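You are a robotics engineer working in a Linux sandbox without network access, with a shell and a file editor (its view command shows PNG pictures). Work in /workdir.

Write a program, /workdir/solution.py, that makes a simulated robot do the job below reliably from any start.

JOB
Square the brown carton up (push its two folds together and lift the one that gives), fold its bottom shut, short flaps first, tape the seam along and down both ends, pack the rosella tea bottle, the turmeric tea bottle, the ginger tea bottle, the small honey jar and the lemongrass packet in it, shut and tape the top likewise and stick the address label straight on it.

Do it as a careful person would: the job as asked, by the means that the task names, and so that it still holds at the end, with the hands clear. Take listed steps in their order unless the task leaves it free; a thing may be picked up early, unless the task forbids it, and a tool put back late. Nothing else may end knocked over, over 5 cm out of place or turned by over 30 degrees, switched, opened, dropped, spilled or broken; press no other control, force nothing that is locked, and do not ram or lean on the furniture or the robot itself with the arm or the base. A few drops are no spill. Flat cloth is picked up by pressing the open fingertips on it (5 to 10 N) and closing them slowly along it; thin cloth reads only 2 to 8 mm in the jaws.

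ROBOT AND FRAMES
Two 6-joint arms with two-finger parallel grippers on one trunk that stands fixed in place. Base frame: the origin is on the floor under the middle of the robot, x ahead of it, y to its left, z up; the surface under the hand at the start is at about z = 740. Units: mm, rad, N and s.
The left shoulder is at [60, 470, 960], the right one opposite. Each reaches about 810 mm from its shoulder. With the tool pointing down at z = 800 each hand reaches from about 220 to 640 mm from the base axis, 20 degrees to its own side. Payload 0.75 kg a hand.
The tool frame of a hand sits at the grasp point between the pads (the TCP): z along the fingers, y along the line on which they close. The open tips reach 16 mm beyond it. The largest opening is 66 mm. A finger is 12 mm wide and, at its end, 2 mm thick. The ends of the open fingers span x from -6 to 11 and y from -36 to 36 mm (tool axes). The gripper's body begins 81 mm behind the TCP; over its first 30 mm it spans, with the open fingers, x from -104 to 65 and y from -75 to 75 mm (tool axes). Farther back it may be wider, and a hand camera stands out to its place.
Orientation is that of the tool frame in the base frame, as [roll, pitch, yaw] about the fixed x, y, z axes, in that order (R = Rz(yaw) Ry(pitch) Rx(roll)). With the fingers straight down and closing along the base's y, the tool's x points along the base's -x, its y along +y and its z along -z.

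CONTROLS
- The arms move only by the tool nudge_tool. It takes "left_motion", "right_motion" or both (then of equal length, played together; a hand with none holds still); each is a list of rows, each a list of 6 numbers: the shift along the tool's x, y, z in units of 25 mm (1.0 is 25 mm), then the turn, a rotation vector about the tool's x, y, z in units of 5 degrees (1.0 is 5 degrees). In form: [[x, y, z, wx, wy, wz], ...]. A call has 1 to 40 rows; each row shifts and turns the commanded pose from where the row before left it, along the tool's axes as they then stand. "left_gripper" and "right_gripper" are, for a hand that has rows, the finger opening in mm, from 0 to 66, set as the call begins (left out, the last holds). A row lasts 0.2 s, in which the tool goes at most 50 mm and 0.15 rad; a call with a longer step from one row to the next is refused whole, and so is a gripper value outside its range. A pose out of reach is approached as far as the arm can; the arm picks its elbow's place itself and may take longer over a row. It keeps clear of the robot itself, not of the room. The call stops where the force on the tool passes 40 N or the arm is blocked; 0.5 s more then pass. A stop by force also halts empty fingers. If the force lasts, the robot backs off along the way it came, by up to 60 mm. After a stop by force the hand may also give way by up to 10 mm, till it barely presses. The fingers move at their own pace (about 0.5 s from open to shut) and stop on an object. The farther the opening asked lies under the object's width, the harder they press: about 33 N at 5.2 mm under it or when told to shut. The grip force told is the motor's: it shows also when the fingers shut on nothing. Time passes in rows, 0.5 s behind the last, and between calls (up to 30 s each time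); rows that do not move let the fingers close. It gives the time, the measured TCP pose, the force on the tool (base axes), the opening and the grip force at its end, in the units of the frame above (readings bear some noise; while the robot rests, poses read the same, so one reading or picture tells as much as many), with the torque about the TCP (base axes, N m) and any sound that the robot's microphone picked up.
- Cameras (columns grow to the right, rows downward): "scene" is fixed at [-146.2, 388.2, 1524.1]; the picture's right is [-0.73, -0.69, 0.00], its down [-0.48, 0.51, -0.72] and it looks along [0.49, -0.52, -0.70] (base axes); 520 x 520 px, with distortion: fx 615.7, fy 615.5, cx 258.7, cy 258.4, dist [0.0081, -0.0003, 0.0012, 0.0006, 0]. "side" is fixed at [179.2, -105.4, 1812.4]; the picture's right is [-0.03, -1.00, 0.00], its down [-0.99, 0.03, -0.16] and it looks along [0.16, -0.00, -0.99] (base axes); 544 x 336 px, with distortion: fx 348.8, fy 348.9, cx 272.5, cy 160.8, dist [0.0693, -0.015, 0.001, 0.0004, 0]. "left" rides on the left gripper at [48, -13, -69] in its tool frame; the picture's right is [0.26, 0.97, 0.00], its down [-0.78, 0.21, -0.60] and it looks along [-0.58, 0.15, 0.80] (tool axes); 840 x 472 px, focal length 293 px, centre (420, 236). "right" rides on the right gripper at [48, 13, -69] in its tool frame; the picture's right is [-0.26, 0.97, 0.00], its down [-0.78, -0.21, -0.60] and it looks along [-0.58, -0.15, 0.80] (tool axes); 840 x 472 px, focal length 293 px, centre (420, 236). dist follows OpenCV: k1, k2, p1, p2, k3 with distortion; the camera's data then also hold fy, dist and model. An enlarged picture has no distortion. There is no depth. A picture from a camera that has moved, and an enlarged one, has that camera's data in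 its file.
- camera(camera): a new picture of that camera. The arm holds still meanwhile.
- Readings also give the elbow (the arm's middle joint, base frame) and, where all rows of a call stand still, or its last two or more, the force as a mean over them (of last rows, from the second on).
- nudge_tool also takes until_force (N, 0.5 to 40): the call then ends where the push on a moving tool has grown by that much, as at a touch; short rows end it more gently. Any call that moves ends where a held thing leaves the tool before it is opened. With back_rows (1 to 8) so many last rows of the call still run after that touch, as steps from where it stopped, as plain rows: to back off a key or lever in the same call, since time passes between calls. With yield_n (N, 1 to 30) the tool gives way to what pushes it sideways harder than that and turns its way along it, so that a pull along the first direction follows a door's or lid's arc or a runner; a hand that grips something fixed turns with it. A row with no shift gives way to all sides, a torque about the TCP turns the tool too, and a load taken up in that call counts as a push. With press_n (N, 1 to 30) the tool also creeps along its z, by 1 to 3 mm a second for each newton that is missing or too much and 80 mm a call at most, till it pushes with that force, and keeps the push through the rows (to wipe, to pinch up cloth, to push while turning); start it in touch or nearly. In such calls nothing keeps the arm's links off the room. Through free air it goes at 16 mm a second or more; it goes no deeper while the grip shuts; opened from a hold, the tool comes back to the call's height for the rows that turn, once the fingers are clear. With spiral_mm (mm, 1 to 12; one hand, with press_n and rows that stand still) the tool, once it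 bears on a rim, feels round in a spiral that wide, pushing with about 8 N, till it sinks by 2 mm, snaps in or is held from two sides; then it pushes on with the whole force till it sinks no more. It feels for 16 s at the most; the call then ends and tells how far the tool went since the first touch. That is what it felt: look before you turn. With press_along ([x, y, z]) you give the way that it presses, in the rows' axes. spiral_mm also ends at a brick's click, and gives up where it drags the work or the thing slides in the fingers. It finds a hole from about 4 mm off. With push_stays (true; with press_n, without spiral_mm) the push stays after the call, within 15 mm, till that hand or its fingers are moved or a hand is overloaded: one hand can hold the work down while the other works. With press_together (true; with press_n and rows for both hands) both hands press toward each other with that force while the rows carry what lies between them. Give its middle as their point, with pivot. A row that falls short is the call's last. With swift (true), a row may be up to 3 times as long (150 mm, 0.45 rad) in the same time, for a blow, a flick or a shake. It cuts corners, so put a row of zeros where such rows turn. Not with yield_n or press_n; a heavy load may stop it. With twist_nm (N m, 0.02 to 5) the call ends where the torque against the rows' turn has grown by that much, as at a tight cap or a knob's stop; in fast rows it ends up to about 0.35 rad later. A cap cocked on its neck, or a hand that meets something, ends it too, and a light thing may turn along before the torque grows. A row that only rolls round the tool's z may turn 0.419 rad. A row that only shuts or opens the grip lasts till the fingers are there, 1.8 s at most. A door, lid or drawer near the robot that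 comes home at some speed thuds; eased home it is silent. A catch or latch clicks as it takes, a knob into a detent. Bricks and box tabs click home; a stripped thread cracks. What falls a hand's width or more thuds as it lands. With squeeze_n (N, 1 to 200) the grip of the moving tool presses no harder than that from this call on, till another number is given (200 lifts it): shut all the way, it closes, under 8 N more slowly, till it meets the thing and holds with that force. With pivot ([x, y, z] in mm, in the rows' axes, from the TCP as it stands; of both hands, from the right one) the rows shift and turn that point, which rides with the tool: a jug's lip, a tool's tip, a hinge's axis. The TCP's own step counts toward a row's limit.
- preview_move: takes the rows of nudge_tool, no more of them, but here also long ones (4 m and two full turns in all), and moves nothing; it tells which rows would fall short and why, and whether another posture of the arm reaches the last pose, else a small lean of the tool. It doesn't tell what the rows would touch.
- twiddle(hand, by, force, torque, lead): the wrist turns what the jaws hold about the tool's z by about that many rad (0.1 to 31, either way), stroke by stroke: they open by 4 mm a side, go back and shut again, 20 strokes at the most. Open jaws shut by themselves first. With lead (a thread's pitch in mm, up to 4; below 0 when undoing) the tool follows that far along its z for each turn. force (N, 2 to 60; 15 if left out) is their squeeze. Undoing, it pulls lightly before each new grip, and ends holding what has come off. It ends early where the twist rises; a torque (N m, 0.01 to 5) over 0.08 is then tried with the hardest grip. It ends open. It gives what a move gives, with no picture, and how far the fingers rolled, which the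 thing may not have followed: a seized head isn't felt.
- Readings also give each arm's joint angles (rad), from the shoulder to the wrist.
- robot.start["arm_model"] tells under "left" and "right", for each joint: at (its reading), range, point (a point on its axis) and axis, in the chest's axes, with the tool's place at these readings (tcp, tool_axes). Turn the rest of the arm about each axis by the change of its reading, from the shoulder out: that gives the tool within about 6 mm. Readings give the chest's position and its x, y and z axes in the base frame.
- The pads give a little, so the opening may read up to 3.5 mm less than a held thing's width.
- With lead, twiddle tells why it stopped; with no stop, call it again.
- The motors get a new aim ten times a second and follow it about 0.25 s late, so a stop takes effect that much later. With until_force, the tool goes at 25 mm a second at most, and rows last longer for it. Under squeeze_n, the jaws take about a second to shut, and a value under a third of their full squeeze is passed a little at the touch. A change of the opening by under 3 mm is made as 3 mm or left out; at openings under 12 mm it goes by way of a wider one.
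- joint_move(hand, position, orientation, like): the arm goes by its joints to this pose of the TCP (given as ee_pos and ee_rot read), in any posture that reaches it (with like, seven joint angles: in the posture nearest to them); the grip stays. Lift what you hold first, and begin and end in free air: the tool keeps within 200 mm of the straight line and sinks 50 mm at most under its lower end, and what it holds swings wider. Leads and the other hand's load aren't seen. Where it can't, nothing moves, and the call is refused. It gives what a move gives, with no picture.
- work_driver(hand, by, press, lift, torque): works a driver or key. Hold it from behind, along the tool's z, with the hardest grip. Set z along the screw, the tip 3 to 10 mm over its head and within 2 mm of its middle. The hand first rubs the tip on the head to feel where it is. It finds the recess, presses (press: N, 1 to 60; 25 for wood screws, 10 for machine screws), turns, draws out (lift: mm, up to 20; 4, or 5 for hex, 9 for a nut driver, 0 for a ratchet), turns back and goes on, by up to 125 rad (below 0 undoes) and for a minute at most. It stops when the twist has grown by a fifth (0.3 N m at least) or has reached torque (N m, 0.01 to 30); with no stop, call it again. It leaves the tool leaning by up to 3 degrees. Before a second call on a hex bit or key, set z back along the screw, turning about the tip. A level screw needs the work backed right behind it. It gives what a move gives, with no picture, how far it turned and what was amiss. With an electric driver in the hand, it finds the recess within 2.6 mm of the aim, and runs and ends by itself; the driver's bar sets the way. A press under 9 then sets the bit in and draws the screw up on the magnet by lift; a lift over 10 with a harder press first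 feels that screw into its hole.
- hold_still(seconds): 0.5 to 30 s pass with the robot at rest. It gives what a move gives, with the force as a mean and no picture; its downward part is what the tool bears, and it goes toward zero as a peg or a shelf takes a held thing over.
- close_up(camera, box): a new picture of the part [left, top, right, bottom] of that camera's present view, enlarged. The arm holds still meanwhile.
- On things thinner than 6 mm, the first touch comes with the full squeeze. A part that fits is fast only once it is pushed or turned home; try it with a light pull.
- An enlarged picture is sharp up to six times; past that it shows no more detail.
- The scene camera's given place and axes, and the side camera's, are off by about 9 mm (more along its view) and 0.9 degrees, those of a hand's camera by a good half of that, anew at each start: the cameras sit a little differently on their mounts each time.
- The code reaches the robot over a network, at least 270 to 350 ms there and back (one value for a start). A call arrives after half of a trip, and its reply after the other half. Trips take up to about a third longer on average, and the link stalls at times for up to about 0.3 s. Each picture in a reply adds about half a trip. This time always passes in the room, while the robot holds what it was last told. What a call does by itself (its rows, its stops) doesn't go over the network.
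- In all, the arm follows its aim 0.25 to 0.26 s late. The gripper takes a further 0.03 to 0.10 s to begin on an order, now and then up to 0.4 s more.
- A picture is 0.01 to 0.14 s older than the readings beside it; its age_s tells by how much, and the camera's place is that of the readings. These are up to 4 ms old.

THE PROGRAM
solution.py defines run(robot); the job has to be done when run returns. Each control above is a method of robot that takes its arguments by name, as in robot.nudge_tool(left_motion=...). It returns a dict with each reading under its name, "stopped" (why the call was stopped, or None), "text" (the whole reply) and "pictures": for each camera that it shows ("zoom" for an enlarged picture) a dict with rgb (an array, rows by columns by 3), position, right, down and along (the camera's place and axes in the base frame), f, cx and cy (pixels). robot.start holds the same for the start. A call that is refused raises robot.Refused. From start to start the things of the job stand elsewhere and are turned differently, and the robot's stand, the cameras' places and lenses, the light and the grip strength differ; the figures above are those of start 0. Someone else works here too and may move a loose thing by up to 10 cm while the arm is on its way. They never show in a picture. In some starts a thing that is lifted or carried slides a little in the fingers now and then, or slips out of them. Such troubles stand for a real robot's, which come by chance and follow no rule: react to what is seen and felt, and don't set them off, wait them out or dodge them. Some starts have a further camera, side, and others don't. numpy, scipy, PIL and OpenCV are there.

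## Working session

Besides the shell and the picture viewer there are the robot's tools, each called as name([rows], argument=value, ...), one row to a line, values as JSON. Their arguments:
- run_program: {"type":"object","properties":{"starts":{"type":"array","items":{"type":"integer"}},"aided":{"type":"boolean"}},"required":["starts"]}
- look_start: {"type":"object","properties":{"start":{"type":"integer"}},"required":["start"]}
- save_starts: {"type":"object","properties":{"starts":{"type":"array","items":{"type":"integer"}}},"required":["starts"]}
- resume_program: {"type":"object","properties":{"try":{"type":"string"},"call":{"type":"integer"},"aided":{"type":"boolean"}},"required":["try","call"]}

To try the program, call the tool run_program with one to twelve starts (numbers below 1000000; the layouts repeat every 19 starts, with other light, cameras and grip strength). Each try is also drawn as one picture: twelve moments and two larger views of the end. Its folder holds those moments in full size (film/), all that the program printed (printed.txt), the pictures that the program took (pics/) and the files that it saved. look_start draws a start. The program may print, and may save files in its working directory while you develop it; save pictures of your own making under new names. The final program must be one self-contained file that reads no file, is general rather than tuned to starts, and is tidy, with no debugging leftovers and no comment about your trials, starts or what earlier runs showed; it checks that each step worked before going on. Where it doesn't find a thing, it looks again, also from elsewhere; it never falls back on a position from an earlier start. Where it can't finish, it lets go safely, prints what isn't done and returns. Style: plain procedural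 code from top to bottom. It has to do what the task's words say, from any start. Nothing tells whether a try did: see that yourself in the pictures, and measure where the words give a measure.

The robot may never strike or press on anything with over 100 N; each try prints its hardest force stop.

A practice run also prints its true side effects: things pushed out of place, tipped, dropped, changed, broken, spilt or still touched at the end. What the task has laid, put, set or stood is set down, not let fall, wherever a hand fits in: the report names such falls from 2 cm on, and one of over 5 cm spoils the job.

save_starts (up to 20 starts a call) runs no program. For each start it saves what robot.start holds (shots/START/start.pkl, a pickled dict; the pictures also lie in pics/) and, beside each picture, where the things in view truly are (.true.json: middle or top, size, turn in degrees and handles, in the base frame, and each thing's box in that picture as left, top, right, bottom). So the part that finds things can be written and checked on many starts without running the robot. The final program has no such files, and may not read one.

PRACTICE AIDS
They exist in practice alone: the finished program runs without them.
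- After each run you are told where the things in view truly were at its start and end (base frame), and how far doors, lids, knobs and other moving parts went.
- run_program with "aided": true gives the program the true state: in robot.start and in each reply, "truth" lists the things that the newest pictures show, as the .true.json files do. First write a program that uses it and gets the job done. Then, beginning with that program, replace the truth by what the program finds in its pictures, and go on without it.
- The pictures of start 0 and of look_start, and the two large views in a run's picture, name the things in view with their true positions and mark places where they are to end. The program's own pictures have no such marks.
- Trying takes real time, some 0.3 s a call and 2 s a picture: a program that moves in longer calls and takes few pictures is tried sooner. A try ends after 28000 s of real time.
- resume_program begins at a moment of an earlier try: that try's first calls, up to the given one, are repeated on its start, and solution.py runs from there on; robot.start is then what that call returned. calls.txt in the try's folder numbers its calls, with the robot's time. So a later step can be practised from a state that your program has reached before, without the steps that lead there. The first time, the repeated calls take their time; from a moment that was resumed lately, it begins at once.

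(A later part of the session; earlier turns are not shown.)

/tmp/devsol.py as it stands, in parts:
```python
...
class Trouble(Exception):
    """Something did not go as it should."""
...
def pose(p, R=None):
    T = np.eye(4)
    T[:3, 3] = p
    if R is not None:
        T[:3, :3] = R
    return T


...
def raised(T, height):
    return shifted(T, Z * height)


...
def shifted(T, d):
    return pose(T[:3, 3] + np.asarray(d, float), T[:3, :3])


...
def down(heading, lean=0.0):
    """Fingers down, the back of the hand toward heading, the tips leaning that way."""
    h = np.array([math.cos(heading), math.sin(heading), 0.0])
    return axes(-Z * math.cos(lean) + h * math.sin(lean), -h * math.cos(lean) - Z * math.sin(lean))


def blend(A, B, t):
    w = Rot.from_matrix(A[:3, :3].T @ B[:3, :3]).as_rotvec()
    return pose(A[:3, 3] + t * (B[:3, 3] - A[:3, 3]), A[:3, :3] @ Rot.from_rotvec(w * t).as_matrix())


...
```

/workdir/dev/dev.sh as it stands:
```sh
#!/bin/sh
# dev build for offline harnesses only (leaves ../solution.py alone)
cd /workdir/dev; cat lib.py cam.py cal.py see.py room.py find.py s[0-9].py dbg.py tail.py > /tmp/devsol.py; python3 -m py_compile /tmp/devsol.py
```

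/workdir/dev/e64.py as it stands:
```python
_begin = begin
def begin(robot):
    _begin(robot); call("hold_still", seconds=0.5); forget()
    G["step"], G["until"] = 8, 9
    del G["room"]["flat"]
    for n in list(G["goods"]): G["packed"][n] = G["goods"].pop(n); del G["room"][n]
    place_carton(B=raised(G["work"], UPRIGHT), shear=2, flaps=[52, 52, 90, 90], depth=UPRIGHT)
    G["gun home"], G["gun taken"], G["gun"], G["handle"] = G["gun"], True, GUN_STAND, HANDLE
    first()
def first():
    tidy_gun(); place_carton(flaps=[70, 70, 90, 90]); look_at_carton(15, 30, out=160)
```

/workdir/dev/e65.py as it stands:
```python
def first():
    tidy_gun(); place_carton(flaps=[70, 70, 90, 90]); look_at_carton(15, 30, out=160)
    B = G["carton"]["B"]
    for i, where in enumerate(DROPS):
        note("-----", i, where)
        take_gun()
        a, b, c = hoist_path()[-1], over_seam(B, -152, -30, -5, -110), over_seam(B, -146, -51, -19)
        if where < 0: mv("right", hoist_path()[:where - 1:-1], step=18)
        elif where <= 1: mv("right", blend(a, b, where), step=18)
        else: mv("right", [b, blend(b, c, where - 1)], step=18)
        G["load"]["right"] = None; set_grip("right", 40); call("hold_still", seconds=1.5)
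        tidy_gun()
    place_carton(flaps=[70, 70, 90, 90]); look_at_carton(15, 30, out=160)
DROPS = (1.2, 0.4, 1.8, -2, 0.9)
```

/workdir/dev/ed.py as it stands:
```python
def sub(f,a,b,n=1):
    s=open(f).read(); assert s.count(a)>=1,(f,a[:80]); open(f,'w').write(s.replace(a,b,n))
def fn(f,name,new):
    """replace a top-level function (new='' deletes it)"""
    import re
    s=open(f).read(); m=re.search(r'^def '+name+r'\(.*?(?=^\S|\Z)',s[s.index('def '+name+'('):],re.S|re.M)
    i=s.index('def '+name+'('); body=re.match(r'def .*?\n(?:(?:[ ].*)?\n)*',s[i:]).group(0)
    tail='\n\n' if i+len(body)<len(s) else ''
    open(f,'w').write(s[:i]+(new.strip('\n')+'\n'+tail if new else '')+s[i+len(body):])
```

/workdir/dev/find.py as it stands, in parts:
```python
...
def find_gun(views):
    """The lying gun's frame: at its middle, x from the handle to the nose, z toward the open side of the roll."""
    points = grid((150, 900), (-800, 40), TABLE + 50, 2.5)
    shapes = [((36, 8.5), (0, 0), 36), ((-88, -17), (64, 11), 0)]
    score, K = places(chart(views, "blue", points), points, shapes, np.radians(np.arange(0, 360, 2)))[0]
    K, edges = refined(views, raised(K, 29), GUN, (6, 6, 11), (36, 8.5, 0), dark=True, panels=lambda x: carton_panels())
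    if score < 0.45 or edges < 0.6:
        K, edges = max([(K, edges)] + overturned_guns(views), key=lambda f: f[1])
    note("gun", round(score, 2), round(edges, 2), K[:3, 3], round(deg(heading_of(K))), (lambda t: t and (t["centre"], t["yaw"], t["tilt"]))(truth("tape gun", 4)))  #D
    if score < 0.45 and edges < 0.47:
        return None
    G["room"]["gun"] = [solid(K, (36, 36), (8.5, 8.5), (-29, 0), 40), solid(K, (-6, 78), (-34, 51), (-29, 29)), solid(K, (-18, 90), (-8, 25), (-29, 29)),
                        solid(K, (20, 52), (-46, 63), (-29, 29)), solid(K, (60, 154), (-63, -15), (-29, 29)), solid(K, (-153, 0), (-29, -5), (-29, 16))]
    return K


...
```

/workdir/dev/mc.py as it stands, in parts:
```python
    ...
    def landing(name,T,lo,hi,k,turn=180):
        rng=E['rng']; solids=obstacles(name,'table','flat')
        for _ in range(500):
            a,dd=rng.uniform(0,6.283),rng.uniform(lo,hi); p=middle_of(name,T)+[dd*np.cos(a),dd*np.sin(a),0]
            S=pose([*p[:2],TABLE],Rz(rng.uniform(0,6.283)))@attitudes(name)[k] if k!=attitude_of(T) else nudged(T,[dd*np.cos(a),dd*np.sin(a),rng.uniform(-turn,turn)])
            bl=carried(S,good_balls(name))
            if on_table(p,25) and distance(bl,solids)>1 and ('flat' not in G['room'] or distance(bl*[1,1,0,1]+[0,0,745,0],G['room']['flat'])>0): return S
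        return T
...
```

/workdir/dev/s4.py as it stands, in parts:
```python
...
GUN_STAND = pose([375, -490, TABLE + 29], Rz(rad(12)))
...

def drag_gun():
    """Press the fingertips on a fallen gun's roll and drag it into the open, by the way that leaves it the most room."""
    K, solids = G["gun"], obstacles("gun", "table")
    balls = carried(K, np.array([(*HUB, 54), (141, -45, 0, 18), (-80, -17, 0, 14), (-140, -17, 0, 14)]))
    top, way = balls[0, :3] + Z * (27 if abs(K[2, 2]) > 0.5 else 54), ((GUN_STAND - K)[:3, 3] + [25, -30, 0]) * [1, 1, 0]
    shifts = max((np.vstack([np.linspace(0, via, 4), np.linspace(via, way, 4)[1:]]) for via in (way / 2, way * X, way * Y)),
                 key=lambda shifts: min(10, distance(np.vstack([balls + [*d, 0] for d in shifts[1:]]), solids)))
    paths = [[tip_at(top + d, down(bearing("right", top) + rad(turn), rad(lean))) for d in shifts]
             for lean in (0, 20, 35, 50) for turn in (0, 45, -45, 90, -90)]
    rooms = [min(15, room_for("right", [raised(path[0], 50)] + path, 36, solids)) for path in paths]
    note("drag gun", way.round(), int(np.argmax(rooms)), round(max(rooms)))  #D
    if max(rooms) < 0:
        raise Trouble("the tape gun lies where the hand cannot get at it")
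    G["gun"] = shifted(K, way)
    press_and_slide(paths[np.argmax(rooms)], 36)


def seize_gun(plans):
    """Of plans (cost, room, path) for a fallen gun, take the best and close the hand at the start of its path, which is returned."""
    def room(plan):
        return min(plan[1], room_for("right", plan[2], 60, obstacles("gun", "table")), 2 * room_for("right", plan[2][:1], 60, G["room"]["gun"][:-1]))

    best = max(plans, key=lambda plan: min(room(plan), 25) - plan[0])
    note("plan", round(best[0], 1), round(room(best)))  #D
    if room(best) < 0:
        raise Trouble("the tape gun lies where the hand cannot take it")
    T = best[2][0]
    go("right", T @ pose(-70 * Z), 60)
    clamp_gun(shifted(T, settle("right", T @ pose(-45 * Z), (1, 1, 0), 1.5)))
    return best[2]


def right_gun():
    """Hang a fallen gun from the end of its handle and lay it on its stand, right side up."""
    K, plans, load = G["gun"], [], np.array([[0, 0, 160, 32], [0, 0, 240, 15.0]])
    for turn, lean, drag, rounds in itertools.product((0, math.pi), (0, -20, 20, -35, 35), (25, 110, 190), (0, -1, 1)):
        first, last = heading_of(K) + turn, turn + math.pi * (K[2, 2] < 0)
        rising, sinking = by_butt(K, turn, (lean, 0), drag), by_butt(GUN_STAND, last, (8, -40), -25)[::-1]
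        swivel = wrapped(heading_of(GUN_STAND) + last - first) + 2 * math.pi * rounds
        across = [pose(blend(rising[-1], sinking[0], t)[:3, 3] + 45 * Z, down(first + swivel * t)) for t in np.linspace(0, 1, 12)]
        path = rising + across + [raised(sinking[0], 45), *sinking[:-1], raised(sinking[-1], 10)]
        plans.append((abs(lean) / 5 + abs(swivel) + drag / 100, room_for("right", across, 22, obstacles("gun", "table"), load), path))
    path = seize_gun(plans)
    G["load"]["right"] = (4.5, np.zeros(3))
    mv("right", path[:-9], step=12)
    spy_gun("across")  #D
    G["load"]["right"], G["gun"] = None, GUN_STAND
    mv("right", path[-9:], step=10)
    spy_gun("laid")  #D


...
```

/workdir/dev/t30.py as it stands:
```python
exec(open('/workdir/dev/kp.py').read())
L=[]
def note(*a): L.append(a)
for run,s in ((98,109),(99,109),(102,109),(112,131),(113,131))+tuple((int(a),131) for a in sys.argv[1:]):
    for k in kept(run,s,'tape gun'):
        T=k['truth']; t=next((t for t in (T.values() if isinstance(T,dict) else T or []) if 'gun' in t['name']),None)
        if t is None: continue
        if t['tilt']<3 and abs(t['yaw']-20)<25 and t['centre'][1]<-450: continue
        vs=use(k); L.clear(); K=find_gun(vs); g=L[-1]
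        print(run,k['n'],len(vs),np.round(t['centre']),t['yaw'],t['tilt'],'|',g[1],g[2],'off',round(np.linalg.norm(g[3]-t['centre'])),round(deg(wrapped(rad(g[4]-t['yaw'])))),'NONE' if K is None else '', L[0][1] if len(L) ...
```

```bash
cd /workdir/dev; ./dev.sh; time python3 t30.py 114 2>&1 | tail -60
```

```text
99 482 3 [ 331. -623.  769.] -29.8 0 | 0.84 0.66 off 3 0  
99 495 3 [ 331. -624.  769.] -29.8 0 | 0.84 0.66 off 4 1  
99 508 3 [ 332. -624.  769.] -29.8 0 | 0.83 0.67 off 4 2  
99 585 3 [ 336. -603.  767.] 96.2 176 | 0.31 0.57 off 3 0  [0.57, 0.24, 0.33, 0.21, 0.38, 0.3]
99 621 3 [ 546. -503.  769.] 101.2 0 | 0.82 0.74 off 2 1  
99 659 3 [ 551. -624.  769.] 49.2 0 | 0.72 0.76 off 4 0  
99 697 3 [ 330. -578.  789.] 31.2 90 | 0.41 0.64 off 3 -1  [0.35, 0.37, 0.64, 0.39, 0.47, 0.35]
99 707 3 [ 350. -656.  789.] 3.2 90 | 0.64 0.61 off 4 -2  [0.35, 0.43, 0.38, 0.61, 0.34, 0.42]
99 722 3 [ 351. -657.  789.] 3.2 90 | 0.64 0.6 off 5 -2  [0.37, 0.44, 0.39, 0.6, 0.35, 0.43]
99 736 3 [ 352. -657.  789.] 3.2 90 | 0.63 0.54 off 6 -3  [0.37, 0.44, 0.38, 0.54, 0.34, 0.43]
99 750 3 [ 353. -658.  789.] 3.2 90 | 0.64 0.61 off 5 -1  [0.37, 0.45, 0.37, 0.61, 0.34, 0.43]
99 764 3 [ 354. -658.  789.] 3.2 90 | 0.65 0.52 off 7 -3  [0.37, 0.44, 0.36, 0.52, 0.34, 0.42]
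102 418 3 [ 437. -671.  769.] 46.2 0 | 0.68 0.71 off 3 0  
102 492 3 [ 330. -615.  789.] 43.2 90 | 0.43 0.6 off 4 -1  [0.37, 0.29, 0.6, 0.29, 0.38, 0.29]
102 542 3 [ 344. -539.  789.] 28.2 90 | 0.41 0.62 off 4 -1  [0.34, 0.41, 0.62, 0.34, 0.45, 0.35]
112 91 3 [ 699. -466.  769.] 150.0 0 | 0.74 0.71 off 1 0  
112 109 3 [ 440. -507.  769.] 148.0 0 | 0.86 0.69 off 1 0  
112 172 3 [ 486. -242.  769.] -117.0 0 | 0.77 0.71 off 1 1  
112 188 3 [ 403. -530.  769.] -121.0 0 | 0.79 0.64 off 1 1  
112 243 3 [ 463. -365.  769.] -139.0 0 | 0.83 0.75 off 1 1  
112 298 3 [ 572. -517.  767.] 174.0 176 | 0.26 0.5 off 2 0  [0.0, 0.5, 0.0, 0.31, 0.0, 0.3]
112 354 3 [ 602. -539.  769.] 119.0 0 | 0.85 0.69 off 1 0  
112 370 3 [ 423. -501.  769.] 151.0 0 | 0.87 0.71 off 1 0  
112 425 3 [ 635. -231.  789.] -95.0 90 | 0.27 0.55 off 3 2  [0.36, 0.34, 0.28, 0.55, 0.32, 0.38]
112 442 3 [ 560. -275.  769.] -73.0 0 | 0.82 0.73 off 1 0  
112 459 3 [ 414. -518.  769.] -94.0 0 | 0.78 0.65 off 1 0  
112 514 3 [ 595. -257.  811.] 168.0 38 | 0.58 0.42 off 44 -3  [0.34, 0.22, 0.38, 0.24, 0.36, 0.2]
112 531 3 [ 586. -277.  769.] 163.0 0 | 0.78 0.71 off 1 1  
112 548 3 [ 516. -392.  769.] 154.0 0 | 0.81 0.71 off 1 1  
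112 563 3 [ 412. -479.  769.] -161.0 0 | 0.81 0.73 off 1 1  
112 619 3 [ 456. -607.  789.] 49.0 90 | 0.42 0.47 off 5 -2  [0.32, 0.25, 0.47, 0.28, 0.31, 0.26]
112 671 3 [ 577. -126.  769.] -125.0 0 | 0.81 0.69 off 0 0  
112 688 3 [ 461. -385.  769.] -87.0 0 | 0.77 0.69 off 0 0  
112 703 3 [ 398. -528.  769.] -82.0 0 | 0.84 0.64 off 1 1  
113 91 3 [ 699. -466.  769.] 150.0 0 | 0.74 0.71 off 2 0  
113 99 3 [ 699. -466.  769.] 150.0 0 | 0.77 0.7 off 1 0  
113 116 3 [ 440. -506.  769.] 149.0 0 | 0.86 0.69 off 1 0  
113 180 3 [ 386. -558.  767.] 95.0 176 | 0.26 0.49 off 3 0  [0.49, 0.23, 0.31, 0.23, 0.33, 0.23]
113 234 3 [ 499. -212.  789.] -100.0 90 | 0.37 0.6 off 2 1  [0.42, 0.33, 0.39, 0.6, 0.52, 0.34]
113 237 4 [ 499. -212.  789.] -100.0 90 | 0.34 0.59 off 2 1  [0.41, 0.35, 0.39, 0.59, 0.43, 0.35]
113 242 5 [ 499. -212.  789.] -100.0 90 | 0.28 0.59 off 2 1  [0.38, 0.35, 0.36, 0.59, 0.42, 0.35]
113 246 6 [ 499. -212.  789.] -100.0 90 | 0.27 0.59 off 2 1  [0.33, 0.35, 0.33, 0.59, 0.36, 0.35]
113 249 7 [ 499. -212.  789.] -100.0 90 | 0.27 0.6 off 2 1  [0.34, 0.34, 0.33, 0.6, 0.35, 0.35]
114 91 3 [ 699. -466.  769.] 150.0 0 | 0.74 0.71 off 2 0  
114 99 3 [ 699. -466.  769.] 150.0 0 | 0.77 0.7 off 1 0  
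114 116 3 [ 439. -506.  769.] 148.0 0 | 0.86 0.69 off 1 0  
114 179 3 [ 640. -485.  789.] 136.0 90 | 0.21 0.54 off 2 0  [0.3, 0.2, 0.54, 0.0, 0.31, 0.2]
114 186 3 [ 640. -485.  789.] 136.0 90 | 0.23 0.55 off 2 1  [0.29, 0.2, 0.55, 0.21, 0.37, 0.22]
114 202 3 [ 538. -510.  767.] 76.0 175 | 0.3 0.58 off 2 0  [0.58, 0.3, 0.29, 0.28, 0.37, 0.3]
114 258 3 [ 649. -452.  789.] 168.0 90 | 0.23 0.51 off 2 0  [0.27, 0.0, 0.51, 0.0, 0.32, 0.0]
114 265 3 [ 649. -452.  789.] 168.0 90 | 0.2 0.51 off 2 0  [0.28, 0.22, 0.51, 0.19, 0.33, 0.23]
114 281 3 [ 653. -461.  789.] 161.0 90 | 0.2 0.5 off 2 0  [0.29, 0.0, 0.5, 0.0, 0.32, 0.0]
114 288 3 [ 653. -461.  789.] 161.0 90 | 0.18 0.49 off 1 1  [0.3, 0.24, 0.49, 0.16, 0.33, 0.21]
114 304 3 [ 523. -520.  767.] 78.0 176 | 0.27 0.49 off 0 0  [0.49, 0.3, 0.28, 0.27, 0.36, 0.27]
114 360 3 [ 614. -313.  817.] 151.0 90 | 0.42 0.56 off 29 1  [0.37, 0.22, 0.56, 0.21, 0.45, 0.27]
114 367 3 [ 614. -313.  817.] 151.0 90 | 0.23 0.32 off 349 166 NONE [0.29, 0.24, 0.32, 0.28, 0.29, 0.32]
114 370 4 [ 614. -313.  817.] 151.0 90 | 0.19 0.4 off 37 1 NONE [0.31, 0.26, 0.4, 0.24, 0.38, 0.29]
114 375 5 [ 614. -313.  817.] 151.0 90 | 0.17 0.39 off 34 1 NONE [0.33, 0.25, 0.39, 0.23, 0.39, 0.27]
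114 379 6 [ 614. -313.  817.] 151.0 90 | 0.17 0.39 off 34 1 NONE [0.33, 0.25, 0.39, 0.23, 0.39, 0.27]
114 382 7 [ 614. -313.  817.] 151.0 90 | 0.19 0.37 off 39 -1 NONE [0.33, 0.24, 0.37, 0.25, 0.37, 0.25]
real	1m49.219s
user	2m6.514s
sys	0m8.120s
```

```bash
cd /workdir/dev; python3 - <<'E'
import sys
sys.path.insert(0,'/workdir/dev')
from ed import *
sub('find.py','if score < 0.45 and edges < 0.47:','if score < 0.45 and edges < (0.47 if len(views) < 5 else 0.37):')
sub('s4.py','''        raise Trouble("the tape gun lies where the hand cannot take it")
''','''        drag_gun()
        raise Trouble("the tape gun had to be dragged into reach")
''')
E
diff bak109/s4.py s4.py; diff bak109/s2.py s2.py; diff bak109/find.py find.py; for f in lib cam cal see room s1 s3 s5 s6; do diff -q bak109/$f.py $f.py; done; grep -n "laid\|across\|stopp\|STOP" ../runs/114_start131/log.txt | head -30
```

```text
4c4
< SWIVEL = 40
---
> HUB, SWIVEL = (36, 8.5, 0), 40
141a142,158
> def drag_gun():
>     """Press the fingertips on a fallen gun's roll and drag it into the open, by the way that leaves it the most room."""
>     K, solids = G["gun"], obstacles("gun", "table")
>     balls = carried(K, np.array([(*HUB, 54), (141, -45, 0, 18), (-80, -17, 0, 14), (-140, -17, 0, 14)]))
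>     top, way = balls[0, :3] + Z * (27 if abs(K[2, 2]) > 0.5 else 54), ((GUN_STAND - K)[:3, 3] + [25, -30, 0]) * [1, 1, 0]
>     shifts = max((np.vstack([np.linspace(0, via, 4), np.linspace(via, way, 4)[1:]]) for via in (way / 2, way * X, way * Y)),
>                  key=lambda shifts: min(10, distance(np.vstack([balls + [*d, 0] for d in shifts[1:]]), solids)))
>     paths = [[tip_at(top + d, down(bearing("right", top) + rad(turn), rad(lean))) for d in shifts]
>              for lean in (0, 20, 35, 50) for turn in (0, 45, -45, 90, -90)]
>     rooms = [min(15, room_for("right", [raised(path[0], 50)] + path, 36, solids)) for path in paths]
>     note("drag gun", way.round(), int(np.argmax(rooms)), round(max(rooms)))  #D
>     if max(rooms) < 0:
>         raise Trouble("the tape gun lies where the hand cannot get at it")
>     G["gun"] = shifted(K, way)
>     press_and_slide(paths[np.argmax(rooms)], 36)
> 
> 
150c167,168
<         raise Trouble("the tape gun lies where the hand cannot take it")
---
>         drag_gun()
>         raise Trouble("the tape gun had to be dragged into reach")
180a199
>     room = distance(carried(edge, np.array([[116, -75 * side, 29, 54]])), obstacles("gun", "table"))
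183c202
<         plans.append((abs(lean) / 5, 25, [edge @ pose([0, -20 * side, tilt / 10], Rx(rad(tilt * side))) @ hand for tilt in (0, 14, 28, 42)]))
---
>         plans.append((abs(lean) / 5, room, [edge @ pose([0, -20 * side, tilt / 10], Rx(rad(tilt * side))) @ hand for tilt in (0, 14, 28, 42)]))
189,190c208,210
<     """See that the gun lies where it was taken from; bring it back if it has fallen elsewhere."""
<     for _ in range(6):
---
>     """See that the gun lies where it was taken from; bring it back if it has fallen elsewhere, dragging it where no grip moves it."""
>     before = np.zeros(3)
>     for _ in range(12):
195a216,217
>         unmoved = math.dist(at(K, HUB), before) < 15
>         before = np.zeros(3) if unmoved else at(K, HUB)
198c220,222
<             if room > 0 and turn_between(K, GUN_STAND) < rad(45):
---
>             if unmoved:
>                 drag_gun()
>             elif room > 0 and turn_between(K, GUN_STAND) < rad(45):
147a148,160
> def press_and_slide(path, opening):
>     """Press the right hand's fingertips on a thing at the start of a path and slide it along that."""
>     go("right", raised(path[0], 50), opening)
>     mv("right", raised(path[0], 13), step=12)
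>     mv("right", path[0], step=3)
>     path, way = [raised(P, (tool("right") - path[0])[2, 3]) for P in path], (path[-1] - path[0])[:3, 3]
>     mv("right", path[0], push=-10 * Z, rest=3)
>     mv("right", path[1:], push=4.5 * way / max(10, np.linalg.norm(way)) - 10 * Z, step=6, turn=0.03)
>     st("dragged", ["right"])  #D
>     rel("right", [0, 0, 0], rest=2)
>     rel("right", [0, 0, 60], step=10)
> 
> 
157,166c170
<     go("right", raised(F @ D, 50), 66)
<     mv("right", raised(F @ D, 13), step=12)
<     mv("right", F @ D, step=3)
<     D = raised(D, (tool("right") - F @ D)[2, 3])
<     mv("right", F @ D, push=-10 * Z, rest=3)
<     way = ((leg[-1] - F) @ D)[:3, 3]
<     mv("right", [C @ D for C in leg], push=4.5 * way / max(10, np.linalg.norm(way)) - 10 * Z, step=6, turn=0.03)
<     st("dragged", ["right"])  #D
<     rel("right", [0, 0, 0], rest=2)
<     rel("right", [0, 0, 60], step=10)
---
>     press_and_slide([C @ D for C in [F] + leg], 66)
73c73
<     points = grid(WHOLE[0], (-800, -150), TABLE + 30, 2.5)
---
>     points = grid((150, 900), (-800, 40), TABLE + 30, 2.5)
79c79
<         found.append(refined(views, K, [GUN[0], *GUN[2:], GUN_PLATE], (14, 14, 12), (-92, -17, 0), dark=True))
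---
>         found.append(refined(views, K, [GUN[0], *GUN[2:], GUN_PLATE], (14, 14, 12), (-92, -17, 0), dark=True, panels=lambda x: carton_panels()))
86c86
<     points = grid(WHOLE[0], (-800, -150), TABLE + 50, 2.5)
---
>     points = grid((150, 900), (-800, 40), TABLE + 50, 2.5)
89c89
<     K, edges = refined(views, raised(K, 29), GUN, (6, 6, 11), (36, 8.5, 0), dark=True)
---
>     K, edges = refined(views, raised(K, 29), GUN, (6, 6, 11), (36, 8.5, 0), dark=True, panels=lambda x: carton_panels())
93c93
<     if score < 0.45 and edges < 0.47:
---
>     if score < 0.45 and edges < (0.47 if len(views) < 5 else 0.37):
10:across #123 t=1974 |r [ 471 -486 1058] e=[-2  0  1] F=[ 8  0 -2] g=21.9
12:laid #125 t=1985 |r [ 270 -531  773] e=[-1 -1  1] F=[-3  1  2] g=21.6
34:across #210 t=2178 |r [ 473 -487 1058] e=[-1 -1  1] F=[ 9 -1 -2] g=21.6
36:TROUBLE a move was stopped (stopped in row 4 (right hand): the force on the tool passed its limit at 40 N (the readings are from after the stop); the commanded pose is now the measured one)
64:across #311 t=2411 |r [ 473 -488 1057] e=[-1 -1  0] F=[ 8 -1 -3] g=21.6
66:TROUBLE a move was stopped (stopped in row 4 (right hand): the force on the tool passed its limit at 43 N (the readings are from after the stop); the commanded pose is now the measured one)
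```

```bash
cd /workdir/dev; cat mcg.py; cp s4.py /tmp/s4_before3.py; python3 - <<'E'
import sys
sys.path.insert(0,'/workdir/dev')
from ed import *
sub('s4.py','''        across = [pose(blend(rising[-1], sinking[0], t)[:3, 3] + 45 * Z, down(first + swivel * t)) for t in np.linspace(0, 1, 12)]
        path = rising + across + [raised(sinking[0], 45), *sinking[:-1], raised(sinking[-1], 10)]
''','''        landing = [shifted(sinking[0], GUN_STAND[:3, :3] @ d) for d in ((65, 0, 45), (65, 0, 18), (32, 0, 12))]
        across = [pose(blend(raised(rising[-1], 45), landing[0], t)[:3, 3], down(first + swivel * t)) for t in np.linspace(0, 1, 12)]
        path = rising + across + landing + sinking[:-1] + [raised(sinking[-1], 10)]
''')
sub('s4.py','path[:-9]','path[:-11]')
sub('s4.py','path[-9:]','path[-11:]')
E
./dev.sh
```

```text
#!/usr/bin/env python3
"""planning Monte Carlo for a fallen gun"""
import os,sys,collections,numpy as np
os.makedirs('/tmp/mcg',exist_ok=True); os.chdir('/tmp/mcg')
M={}; exec(compile(open('/tmp/devsol.py').read(),'s','exec'),M); globals().update({k:v for k,v in M.items() if k not in('os','sys')})
class Done(Exception): pass
def stop(*a,**k): raise Done()
M['go']=stop; M['note']=lambda *a:0; M['press_and_slide']=lambda *a:0
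def setgun(K):
    G["gun"]=K
    G["room"]["gun"] = [solid(K, (36, 36), (8.5, 8.5), (-29, 0), 40), solid(K, (-6, 78), (-34, 51), (-29, 29)), solid(K, (-18, 90), (-8, 25), (-29, 29)),
                        solid(K, (20, 52), (-46, 63), (-29, 29)), solid(K, (60, 154), (-63, -15), (-29, 29)), solid(K, (-153, 0), (-29, -5), (-29, 16))]
rng=np.random.default_rng(int(sys.argv[1])); C=collections.Counter(); n=0; bad=[]
while n<int(sys.argv[2]):
    near=rng.choice([185,185,185,230,260,280]); far=max(600,near+rng.uniform(410,450)); right=rng.choice([-390,-425,-490,-490,-540,-570,-660])
    G["room"].clear(); G['table']={'near':near,'left':420,'far':far}; furnish(near,far,right)
    G["work"]=pose([max(355,near+105),-160,TABLE],Rz(rad(68))); h=rng.choice([UPRIGHT,STILTS]); G["handle"]=HANDLE
    place_carton(B=raised(G["work"],h),shear=0,flaps=[55,55,90,90],depth=h)
    B=G["carton"]["B"]; pts=[at(GUN_STAND,NOSE),at(B,[-260,-175,0]),at(B,[-110,-152,0]),at(B,[0,-146,0])]
    i=rng.choice([0,0,1,2]); p=pts[i]+(pts[i+1]-pts[i])*rng.uniform()+rng.normal(0,30,3)
    a=rng.choice([0,0,1,1,2,3]); height,pitch,over=((29,0,0),(27,-3.3,180),(49.5,-18.7,-90),(45.5,-6.7,90))[a]
    R=Rz(rng.uniform(0,6.283))@Ry(rad(pitch))@Rx(rad(over)); K=pose([*(p-R@[120,-30,0])[:2],TABLE+height],R)
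    balls=carried(K,np.array([(36,8.5,0,54),(141,-45,0,18),(-80,-17,0,14),(-140,-17,0,14)]))
    if distance(balls,obstacles("table"))<-5 or K[0,3]<near+10: continue
    n+=1; out=''
    for _ in range(2):
        setgun(K)
        try: right_gun() if abs(K[2,2])>0.5 else tip_gun_over()
        except Done: out+='ok'; break
        except Trouble as why:
            if 'dragged' in str(why): out+='drag '; K0=K; K=G["gun"]
            else: out+='none'; break
    C[out]+=1
    if not out.endswith('ok'): bad.append((out,a,K[:2,3].round().tolist(),round(deg(heading_of(K))),near,round(far),right,h))
print(C, [p.round() for p in pts])
for b in bad[:14]: print(*b)
```

```bash
cd /workdir/dev; cp /tmp/devsol.py /tmp/devsol_new.py; cat lib.py cam.py cal.py see.py room.py find.py s1.py s2.py s3.py /tmp/s4_before3.py s5.py s6.py dbg.py tail.py > /tmp/devsol_old.py; sed 's#/tmp/devsol.py#/tmp/devsol_old.py#' mcg.py > /tmp/mcg_old.py; (time timeout 280 python3 /tmp/mcg_old.py 1 40 > /tmp/o.txt 2>&1) & timeout 280 python3 mcg.py 1 40 > /tmp/n.txt 2>&1; wait; cat /tmp/o.txt; echo; cat /tmp/n.txt
```

```text
Counter({'ok': 28, 'drag ok': 12}) [array([ 529., -475.,  740.]), array([ 430., -467.,  947.]), array([ 465., -319.,  947.]), array([ 500., -215.,  947.])]

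Counter({'ok': 28, 'drag ok': 12}) [array([ 529., -475.,  740.]), array([ 430., -467.,  947.]), array([ 465., -319.,  947.]), array([ 500., -215.,  947.])]
real	0m16.933s
user	0m16.359s
sys	0m0.054s
```

```bash
cd /workdir/dev; (timeout 280 python3 /tmp/mcg_old.py 2 150 > /tmp/o.txt 2>&1) & timeout 280 python3 mcg.py 2 150 > /tmp/n.txt 2>&1; wait; cat /tmp/o.txt; echo; cat /tmp/n.txt; sed -i 's/^DROPS = .*/DROPS = (1.2, 0.4, 1.8, 0.9, 0.2)/' e65.py; ./build.sh res131.py e64.py e65.py; (SOL=/tmp/devsol.py ./dry2.py 0 1 2 3 4 5 6 7 8 9 > /tmp/dryA.txt 2>&1 &) ; (SOL=/tmp/devsol.py ./dry2.py 10 11 12 13 14 15 16 17 18 > /tmp/dryB.txt 2>&1 &)
```

```text
Counter({'ok': 107, 'drag ok': 43}) [array([ 529., -475.,  740.]), array([ 420., -467.,  947.]), array([ 455., -319.,  947.]), array([ 490., -215.,  947.])]

Counter({'ok': 107, 'drag ok': 43}) [array([ 529., -475.,  740.]), array([ 420., -467.,  947.]), array([ 455., -319.,  947.]), array([ 490., -215.,  947.])]
```

resume_program(try="109_start131", call=978, aided=true)

```text
start 131: the program ran to its end; ended at 2845 s after 409 calls; force stops 3, the hardest at 52 N; side effects: none; picture: runs/115_start131/film.png
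truly, at the start (base frame, mm): brown carton middle [336.0, -263.0, 742.0], turned -84.0 degrees; rosella tea bottle middle [276.0, -86.0, 795.0], turned -95.0 degrees; brown carton inside top [276.0, -270.0, 818.0], turned -84.0 degrees; turmeric tea bottle middle [338.0, -82.0, 795.0], turned -69.0 degrees; ginger tea bottle middle [443.0, 211.0, 795.0], turned 154.0 degrees; small honey jar middle [336.0, 137.0, 772.0], turned 136.0 degrees; lemongrass packet middle [389.0, 43.0, 770.0], turned -93.0 degrees; address label middle [509.0, 12.0, 815.0], turned -78.0 degrees; brown carton left wall middle [332.0, -228.0, 748.0], turned to 2.0 degrees (shut 90.0, open 0.0); label feeder middle [534.0, 17.0, 777.0], turned -78.0 degrees; brown carton left top flap middle [431.0, -217.0, 748.0], turned to 0.0 degrees (shut 90.0, open 0.0); brown carton left bottom flap middle [232.0, -239.0, 748.0], turned to 0.0 degrees (shut 90.0, open 0.0); brown carton front top flap middle [439.0, -252.0, 742.0], turned to 0.0 degrees (shut 90.0, open 0.0); brown carton front bottom flap middle [232.0, -275.0, 742.0], turned to 0.0 degrees (shut 90.0, open 0.0); brown carton back wall middle [352.0, -412.0, 751.0], turned to 178.0 degrees (shut 90.0, open 0.0); brown carton back top flap middle [455.0, -401.0, 751.0], turned to 0.0 degrees (shut 90.0, open 0.0)
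truly, at the end (base frame, mm): brown carton middle [319.0, -229.0, 807.0], turned 157.0 degrees; rosella tea bottle middle [339.0, -163.0, 799.0], turned -20.0 degrees; ginger tea bottle middle [342.0, -208.0, 799.0], turned -12.0 degrees; small honey jar middle [380.0, -143.0, 778.0], turned 24.0 degrees; address label middle [509.0, 12.0, 815.0], turned -78.0 degrees; blue tape gun middle [523.0, -363.0, 817.0], turned -129.0 degrees; brown carton front top flap middle [331.0, -201.0, 897.0], turned to 51.8 degrees (shut 90.0, open 0.0); brown carton left top flap middle [415.0, -187.0, 864.0], turned to 97.2 degrees (shut 90.0, open 0.0)
truly, parts that move: brown carton left wall turns from 90 (shut) to 0 (open) degrees: 2 at the start, 2 to 88.7 on the way, 88.7 at the end; brown carton left top flap turns from 90 (shut) to 0 (open) degrees: 0 at the start, 0 to 97.3 on the way, 97.2 at the end; brown carton left bottom flap turns from 90 (shut) to 0 (open) degrees: 0 at the start, 0 to 89.7 on the way, 89.7 at the end; brown carton front top flap turns from 90 (shut) to 0 (open) degrees: 0 at the start, 0 to 51.8 on the way, 51.8 at the end; brown carton front bottom flap turns from 90 (shut) to 0 (open) degrees: 0 at the start, 0 to 90 on the way, 90 at the end; brown carton back wall turns from 90 (shut) to 0 (open) degrees: 178 at the start, 91.3 to 178 on the way, 91.3 at the end; brown carton back top flap turns from 90 (shut) to 0 (open) degrees: 0 at the start, 0 to 51.7 on the way, 51.6 at the end; brown carton right top flap turns from 90 (shut) to 0 (open) degrees: 88.1 at the start, 88 to 88.1 on the way, 88 at the end
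```

```bash
cd /workdir; cut -c1-220 runs/115_start131/log.txt; tail -5 runs/115_start131/printed.txt | cut -c1-200
```

```text
gun 0.74 0.71 [ 697.3 -465.9  769. ] 150 (array([ 699.1, -465.5,  769. ]), 150.0, 0)
plan 2.7 -2000
drag gun [-297.  -54.    0.] 16 4
dragged #100 t=1924 |r [ 352 -508  808] e=[-5  9 -3] F=[-2  8 16] g=35.7
TROUBLE the tape gun had to be dragged into reach
gun 0.86 0.69 [ 439.1 -509.   769. ] 146 (array([ 440.1, -509.6,  769. ]), 146.0, 0)
plan 2.6 46
gun gripped #114 t=1949 |r [ 538 -558  761] e=[-1 -1 -1] F=[4 0 5] g=21.6
across #116 t=1964 |r [ 536 -473 1059] e=[-1  0  2] F=[12 -1 -2] g=21.9
     gun [ 586.1 -444.6  952. ] 10.0 71
laid #118 t=1976 |r [ 271 -530  773] e=[-1  0  1] F=[-3  1  2] g=21.9
     gun [ 373.1 -490.6  774. ] 11.0 3
gun 0.86 0.73 [ 371.7 -492.7  769. ] 12 (array([ 372.1, -493.6,  769. ]), 11.0, 0)
handle 0.95 [-6.3 -0.8]
gun gripped #132 t=2001 |r [ 319 -522  763] e=[ 1 -1  0] F=[1 0 5] g=21.6
gun 0.67 0.62 [ 466.9 -595.2  769. ] 32 (array([ 467.1, -597.6,  769. ]), 32.0, 0)
carton 0.48 #150 (352,-160,68) shear 4 flaps [ 53  55  92 100] | off [ 49.4 147.2   5.5] yaw -0.1 th 89 [51.8, 51.7, 97.3, 88.1]
----- 0 1.2
handle 0.97 [-3.8 -2.4]
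gun gripped #157 t=2051 |r [ 426 -643  762] e=[ 0 -3 -1] F=[-1  1  4] g=21.6
overturned [0.26, 0.57, 0.26, 0.31, 0.29, 0.32] [ 498.8 -448.2  767. ]
gun 0.26 0.57 [ 498.8 -448.2  767. ] -155 (array([ 500.1, -449.6,  767. ]), -154.0, 176)
plan 4.5 0
drag gun [-99. -72.   0.] 0 15
dragged #177 t=2106 |r [ 365 -530  814] e=[-3 -3 -1] F=[8 0 6] g=35.4
TROUBLE the tape gun had to be dragged into reach
overturned [0.25, 0.49, 0.21, 0.35, 0.24, 0.35] [ 402.3 -526.3  767. ]
gun 0.34 0.49 [ 402.3 -526.3  767. ] -159 (array([ 403.1, -527.6,  769. ]), -155.0, 180)
plan 0.4 38
gun gripped #192 t=2136 |r [ 512 -501  761] e=[ 0  1 -1] F=[3 0 2] g=21.9
across #194 t=2151 |r [ 537 -473 1058] e=[0 0 1] F=[11  0 -2] g=21.6
     gun [ 572.1 -447.6  943. ] 11.0 65
TROUBLE a move was stopped (stopped in row 10 (right hand): the force on the tool passed its limit at 51 N (the readings are from after the stop); the commanded pose is now the measured one)
gun 0.84 0.73 [ 373.3 -490.6  769. ] 13 (array([ 374.1, -491.6,  769. ]), 13.0, 0)
handle 0.94 [-6.3 -0.6]
gun gripped #212 t=2192 |r [ 321 -522  763] e=[ 0 -2  0] F=[ 0 -1  6] g=21.6
gun 0.66 0.63 [ 466.2 -596.9  769. ] 32 (array([ 467.1, -598.6,  769. ]), 32.0, 0)
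----- 1 0.4
handle 0.96 [-3.8 -2.4]
gun gripped #229 t=2228 |r [ 426 -644  763] e=[ 0 -2  0] F=[ 2 -1  8] g=21.6
overturned [0.29, 0.57, 0.28, 0.27, 0.29, 0.33] [ 672.6 -570.1  767. ]
gun 0.41 0.57 [ 672.6 -570.1  767. ] -128 (array([ 674.1, -571.5,  767. ]), -128.0, 176)
plan 0.9 -2000
drag gun [-273.   50.    0.] 5 15
dragged #251 t=2290 |r [ 365 -548  814] e=[-4 -5 -3] F=[ 5 -6 10] g=36.3
TROUBLE the tape gun had to be dragged into reach
overturned [0.39, 0.22, 0.32, 0.22, 0.33, 0.2] [ 416.8 -610.7  767. ]
gun 0.38 0.39 [ 416.8 -610.7  767. ] 151 (array([ 409.1, -608.6,  769. ]), 155.0, 180)
overturned [0.36, 0.22, 0.29, 0.22, 0.32, 0.2] [ 416.3 -609.5  767. ]
gun 0.36 0.36 [ 416.3 -609.5  767. ] 152 (array([ 409.1, -608.6,  769. ]), 155.0, 180)
overturned [0.36, 0.22, 0.29, 0.22, 0.32, 0.2] [ 416.3 -609.5  767. ]
gun 0.36 0.36 [ 416.3 -609.5  767. ] 152 (array([ 409.1, -608.6,  769. ]), 155.0, 180)
overturned [0.36, 0.22, 0.29, 0.22, 0.32, 0.2] [ 416.3 -609.5  767. ]
gun 0.36 0.36 [ 416.3 -609.5  767. ] 152 (array([ 409.1, -608.6,  769. ]), 155.0, 180)
overturned [0.41, 0.21, 0.31, 0.19, 0.31, 0.21] [ 406.4 -605.8  767. ]
gun 0.27 0.41 [ 406.4 -605.8  767. ] 154 (array([ 409.1, -608.6,  769. ]), 155.0, 180)
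plan 0.9 46
gun gripped #283 t=2351 |r [ 499 -671  761] e=[-2  0 -1] F=[-1  1  3] g=21.6
across #285 t=2366 |r [ 536 -473 1057] e=[-1  0  0] F=[11 -1 -2] g=21.6
     gun [ 560.1 -449.6  946. ] 11.0 66
TROUBLE a move was stopped (stopped in row 10 (right hand): the force on the tool passed its limit at 52 N (the readings are from after the stop); the commanded pose is now the measured one)
gun 0.85 0.73 [ 358.5 -494.   769. ] 12 (array([ 359.1, -494.6,  769. ]), 12.0, 0)
handle 0.95 [-6.3 -0.7]
gun gripped #302 t=2403 |r [ 305 -524  763] e=[ 0 -1  0] F=[0 0 0] g=21.6
gun 0.67 0.63 [ 466.7 -593.5  769. ] 32 (array([ 467.1, -594.6,  769. ]), 32.0, 0)
----- 2 1.8
handle 0.96 [-5.5 -1.3]
gun gripped #319 t=2440 |r [ 425 -639  762] e=[-1  0 -1] F=[1 0 4] g=21.6
overturned [0.36, 0.23, 0.56, 0.2, 0.46, 0.27] [ 622.5 -323.2  789.5]
gun 0.43 0.56 [ 622.5 -323.2  789.5] 143 (array([ 616. , -318.6,  817. ]), 142.0, 90)
plan 4.0 -1000
drag gun [-223. -197.   -0.] 5 15
dragged #340 t=2506 |r [ 360 -502  854] e=[ -9  -4 -10] F=[ 6  0 -2] g=36.0
TROUBLE the tape gun had to be dragged into reach
overturned [0.52, 0.0, 0.3, 0.2, 0.32, 0.2] [ 580.5 -414.7  767. ]
gun 0.23 0.52 [ 580.5 -414.7  767. ] 146 (array([ 582.1, -415.6,  767. ]), 147.0, 176)
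plan 5.1 -21
drag gun [-180. -105.    0.] 1 15
dragged #355 t=2538 |r [ 374 -492  814] e=[-3 -2  0] F=[8 1 5] g=36.0
TROUBLE the tape gun had to be dragged into reach
overturned [0.42, 0.19, 0.28, 0.15, 0.29, 0.2] [ 398.4 -524.1  767. ]
gun 0.29 0.42 [ 398.4 -524.1  767. ] 144 (array([ 400.1, -525.6,  769. ]), 146.0, 180)
overturned [0.39, 0.22, 0.28, 0.15, 0.29, 0.22] [ 399.  -524.1  767. ]
gun 0.28 0.39 [ 399.  -524.1  767. ] 143 (array([ 400.1, -525.6,  769. ]), 146.0, 180)
overturned [0.39, 0.22, 0.28, 0.15, 0.29, 0.22] [ 399.  -524.1  767. ]
gun 0.28 0.39 [ 399.  -524.1  767. ] 143 (array([ 400.1, -525.6,  769. ]), 146.0, 180)
plan 1.1 46
gun gripped #379 t=2582 |r [ 477 -606  761] e=[-1 -1 -1] F=[ 3 -1  3] g=21.6
across #381 t=2597 |r [ 536 -473 1058] e=[-1  0  1] F=[11  0 -3] g=21.6
     gun [ 561.1 -449.6  945. ] 10.0 67
TROUBLE a move was stopped (stopped in row 10 (right hand): the force on the tool passed its limit at 48 N (the readings are from after the stop); the commanded pose is now the measured one)
gun 0.85 0.73 [ 360.6 -492.1  769. ] 13 (array([ 361.1, -492.6,  769. ]), 13.0, 0)
handle 0.94 [-6.3 -0.6]
gun gripped #398 t=2636 |r [ 307 -525  763] e=[-1 -3  0] F=[ 2 -2  5] g=21.6
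gun 0.66 0.63 [ 468.9 -593.4  769. ] 32 (array([ 469.1, -595.6,  769. ]), 32.0, 0)
----- 3 0.9
handle 0.97 [-3.8 -2.3]
gun gripped #415 t=2673 |r [ 428 -639  763] e=[ 0 -1  0] F=[ 1 -1  5] g=21.6
overturned [0.32, 0.32, 0.33, 0.54, 0.3, 0.34] [ 507.1 -296.4  789.5]
gun 0.29 0.54 [ 507.1 -296.4  789.5] -150 (array([ 508. , -296.6,  789. ]), -151.0, 90)
plan 0.0 -54
drag gun [-107. -224.   -0.] 0 15
dragged #436 t=2731 |r [ 364 -544  857] e=[-8 -7 -7] F=[ 5 -1 -1] g=35.7
TROUBLE the tape gun had to be dragged into reach
overturned [0.35, 0.29, 0.37, 0.54, 0.36, 0.34] [ 531.6 -322.6  789.5]
gun 0.3 0.54 [ 531.6 -322.6  789.5] -143 (array([ 532.1, -322.6,  789. ]), -143.0, 90)
plan 0.0 -30
drag gun [-132. -197.   -0.] 0 15
dragged #452 t=2765 |r [ 366 -549  857] e=[-9 -7 -7] F=[ 7 -2 -2] g=35.7
TROUBLE the tape gun had to be dragged into reach
overturned [0.4, 0.3, 0.37, 0.52, 0.39, 0.32] [ 552.  -325.6  789.5]
gun 0.31 0.52 [ 552.  -325.6  789.5] -130 (array([ 553.1, -325.6,  789. ]), -131.0, 90)
plan 0.0 -16
drag gun [-152. -194.   -0.] 0 15
dragged #468 t=2800 |r [ 372 -553  857] e=[-8 -6 -7] F=[ 7 -2 -2] g=35.7
TROUBLE the tape gun had to be dragged into reach
overturned [0.31, 0.29, 0.32, 0.36, 0.33, 0.29] [ 533.6 -371.7  789.5]
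gun 0.25 0.36 [ 533.6 -371.7  789.5] -146 (array([ 525.1, -364.6,  817. ]), -129.0, 90)
overturned [0.28, 0.29, 0.3, 0.35, 0.29, 0.3] [ 532.1 -373.   789.5]
gun 0.21 0.35 [ 532.1 -373.   789.5] -146 (array([ 525.1, -364.6,  817. ]), -129.0, 90)
overturned [0.29, 0.29, 0.29, 0.35, 0.3, 0.3] [ 532.1 -373.   789.5]
gun 0.14 0.35 [ 532.1 -373.   789.5] -146 (array([ 525.1, -364.6,  817. ]), -129.0, 90)
overturned [0.29, 0.29, 0.28, 0.35, 0.29, 0.3] [ 532.1 -373.   789.5]
gun 0.14 0.35 [ 532.1 -373.   789.5] -146 (array([ 525.1, -364.6,  817. ]), -129.0, 90)
overturned [0.29, 0.28, 0.29, 0.35, 0.29, 0.32] [ 533.4 -362.5  789.5]
gun 0.11 0.35 [ 533.4 -362.5  789.5] -135 (array([ 525.1, -364.6,  817. ]), -129.0, 90)
CRASH ['first()', 'tidy_gun()', 'look_for_gun()', 'G["gun"] = sought(find_gun, "tape gun", [picture("right")] + views_of(G["gun"][:3, 3], 280, ()))', 'raise Trouble(f"the {what} cannot be seen")', '<run_path>.Trouble: th
END 492 2845 MB 331
```

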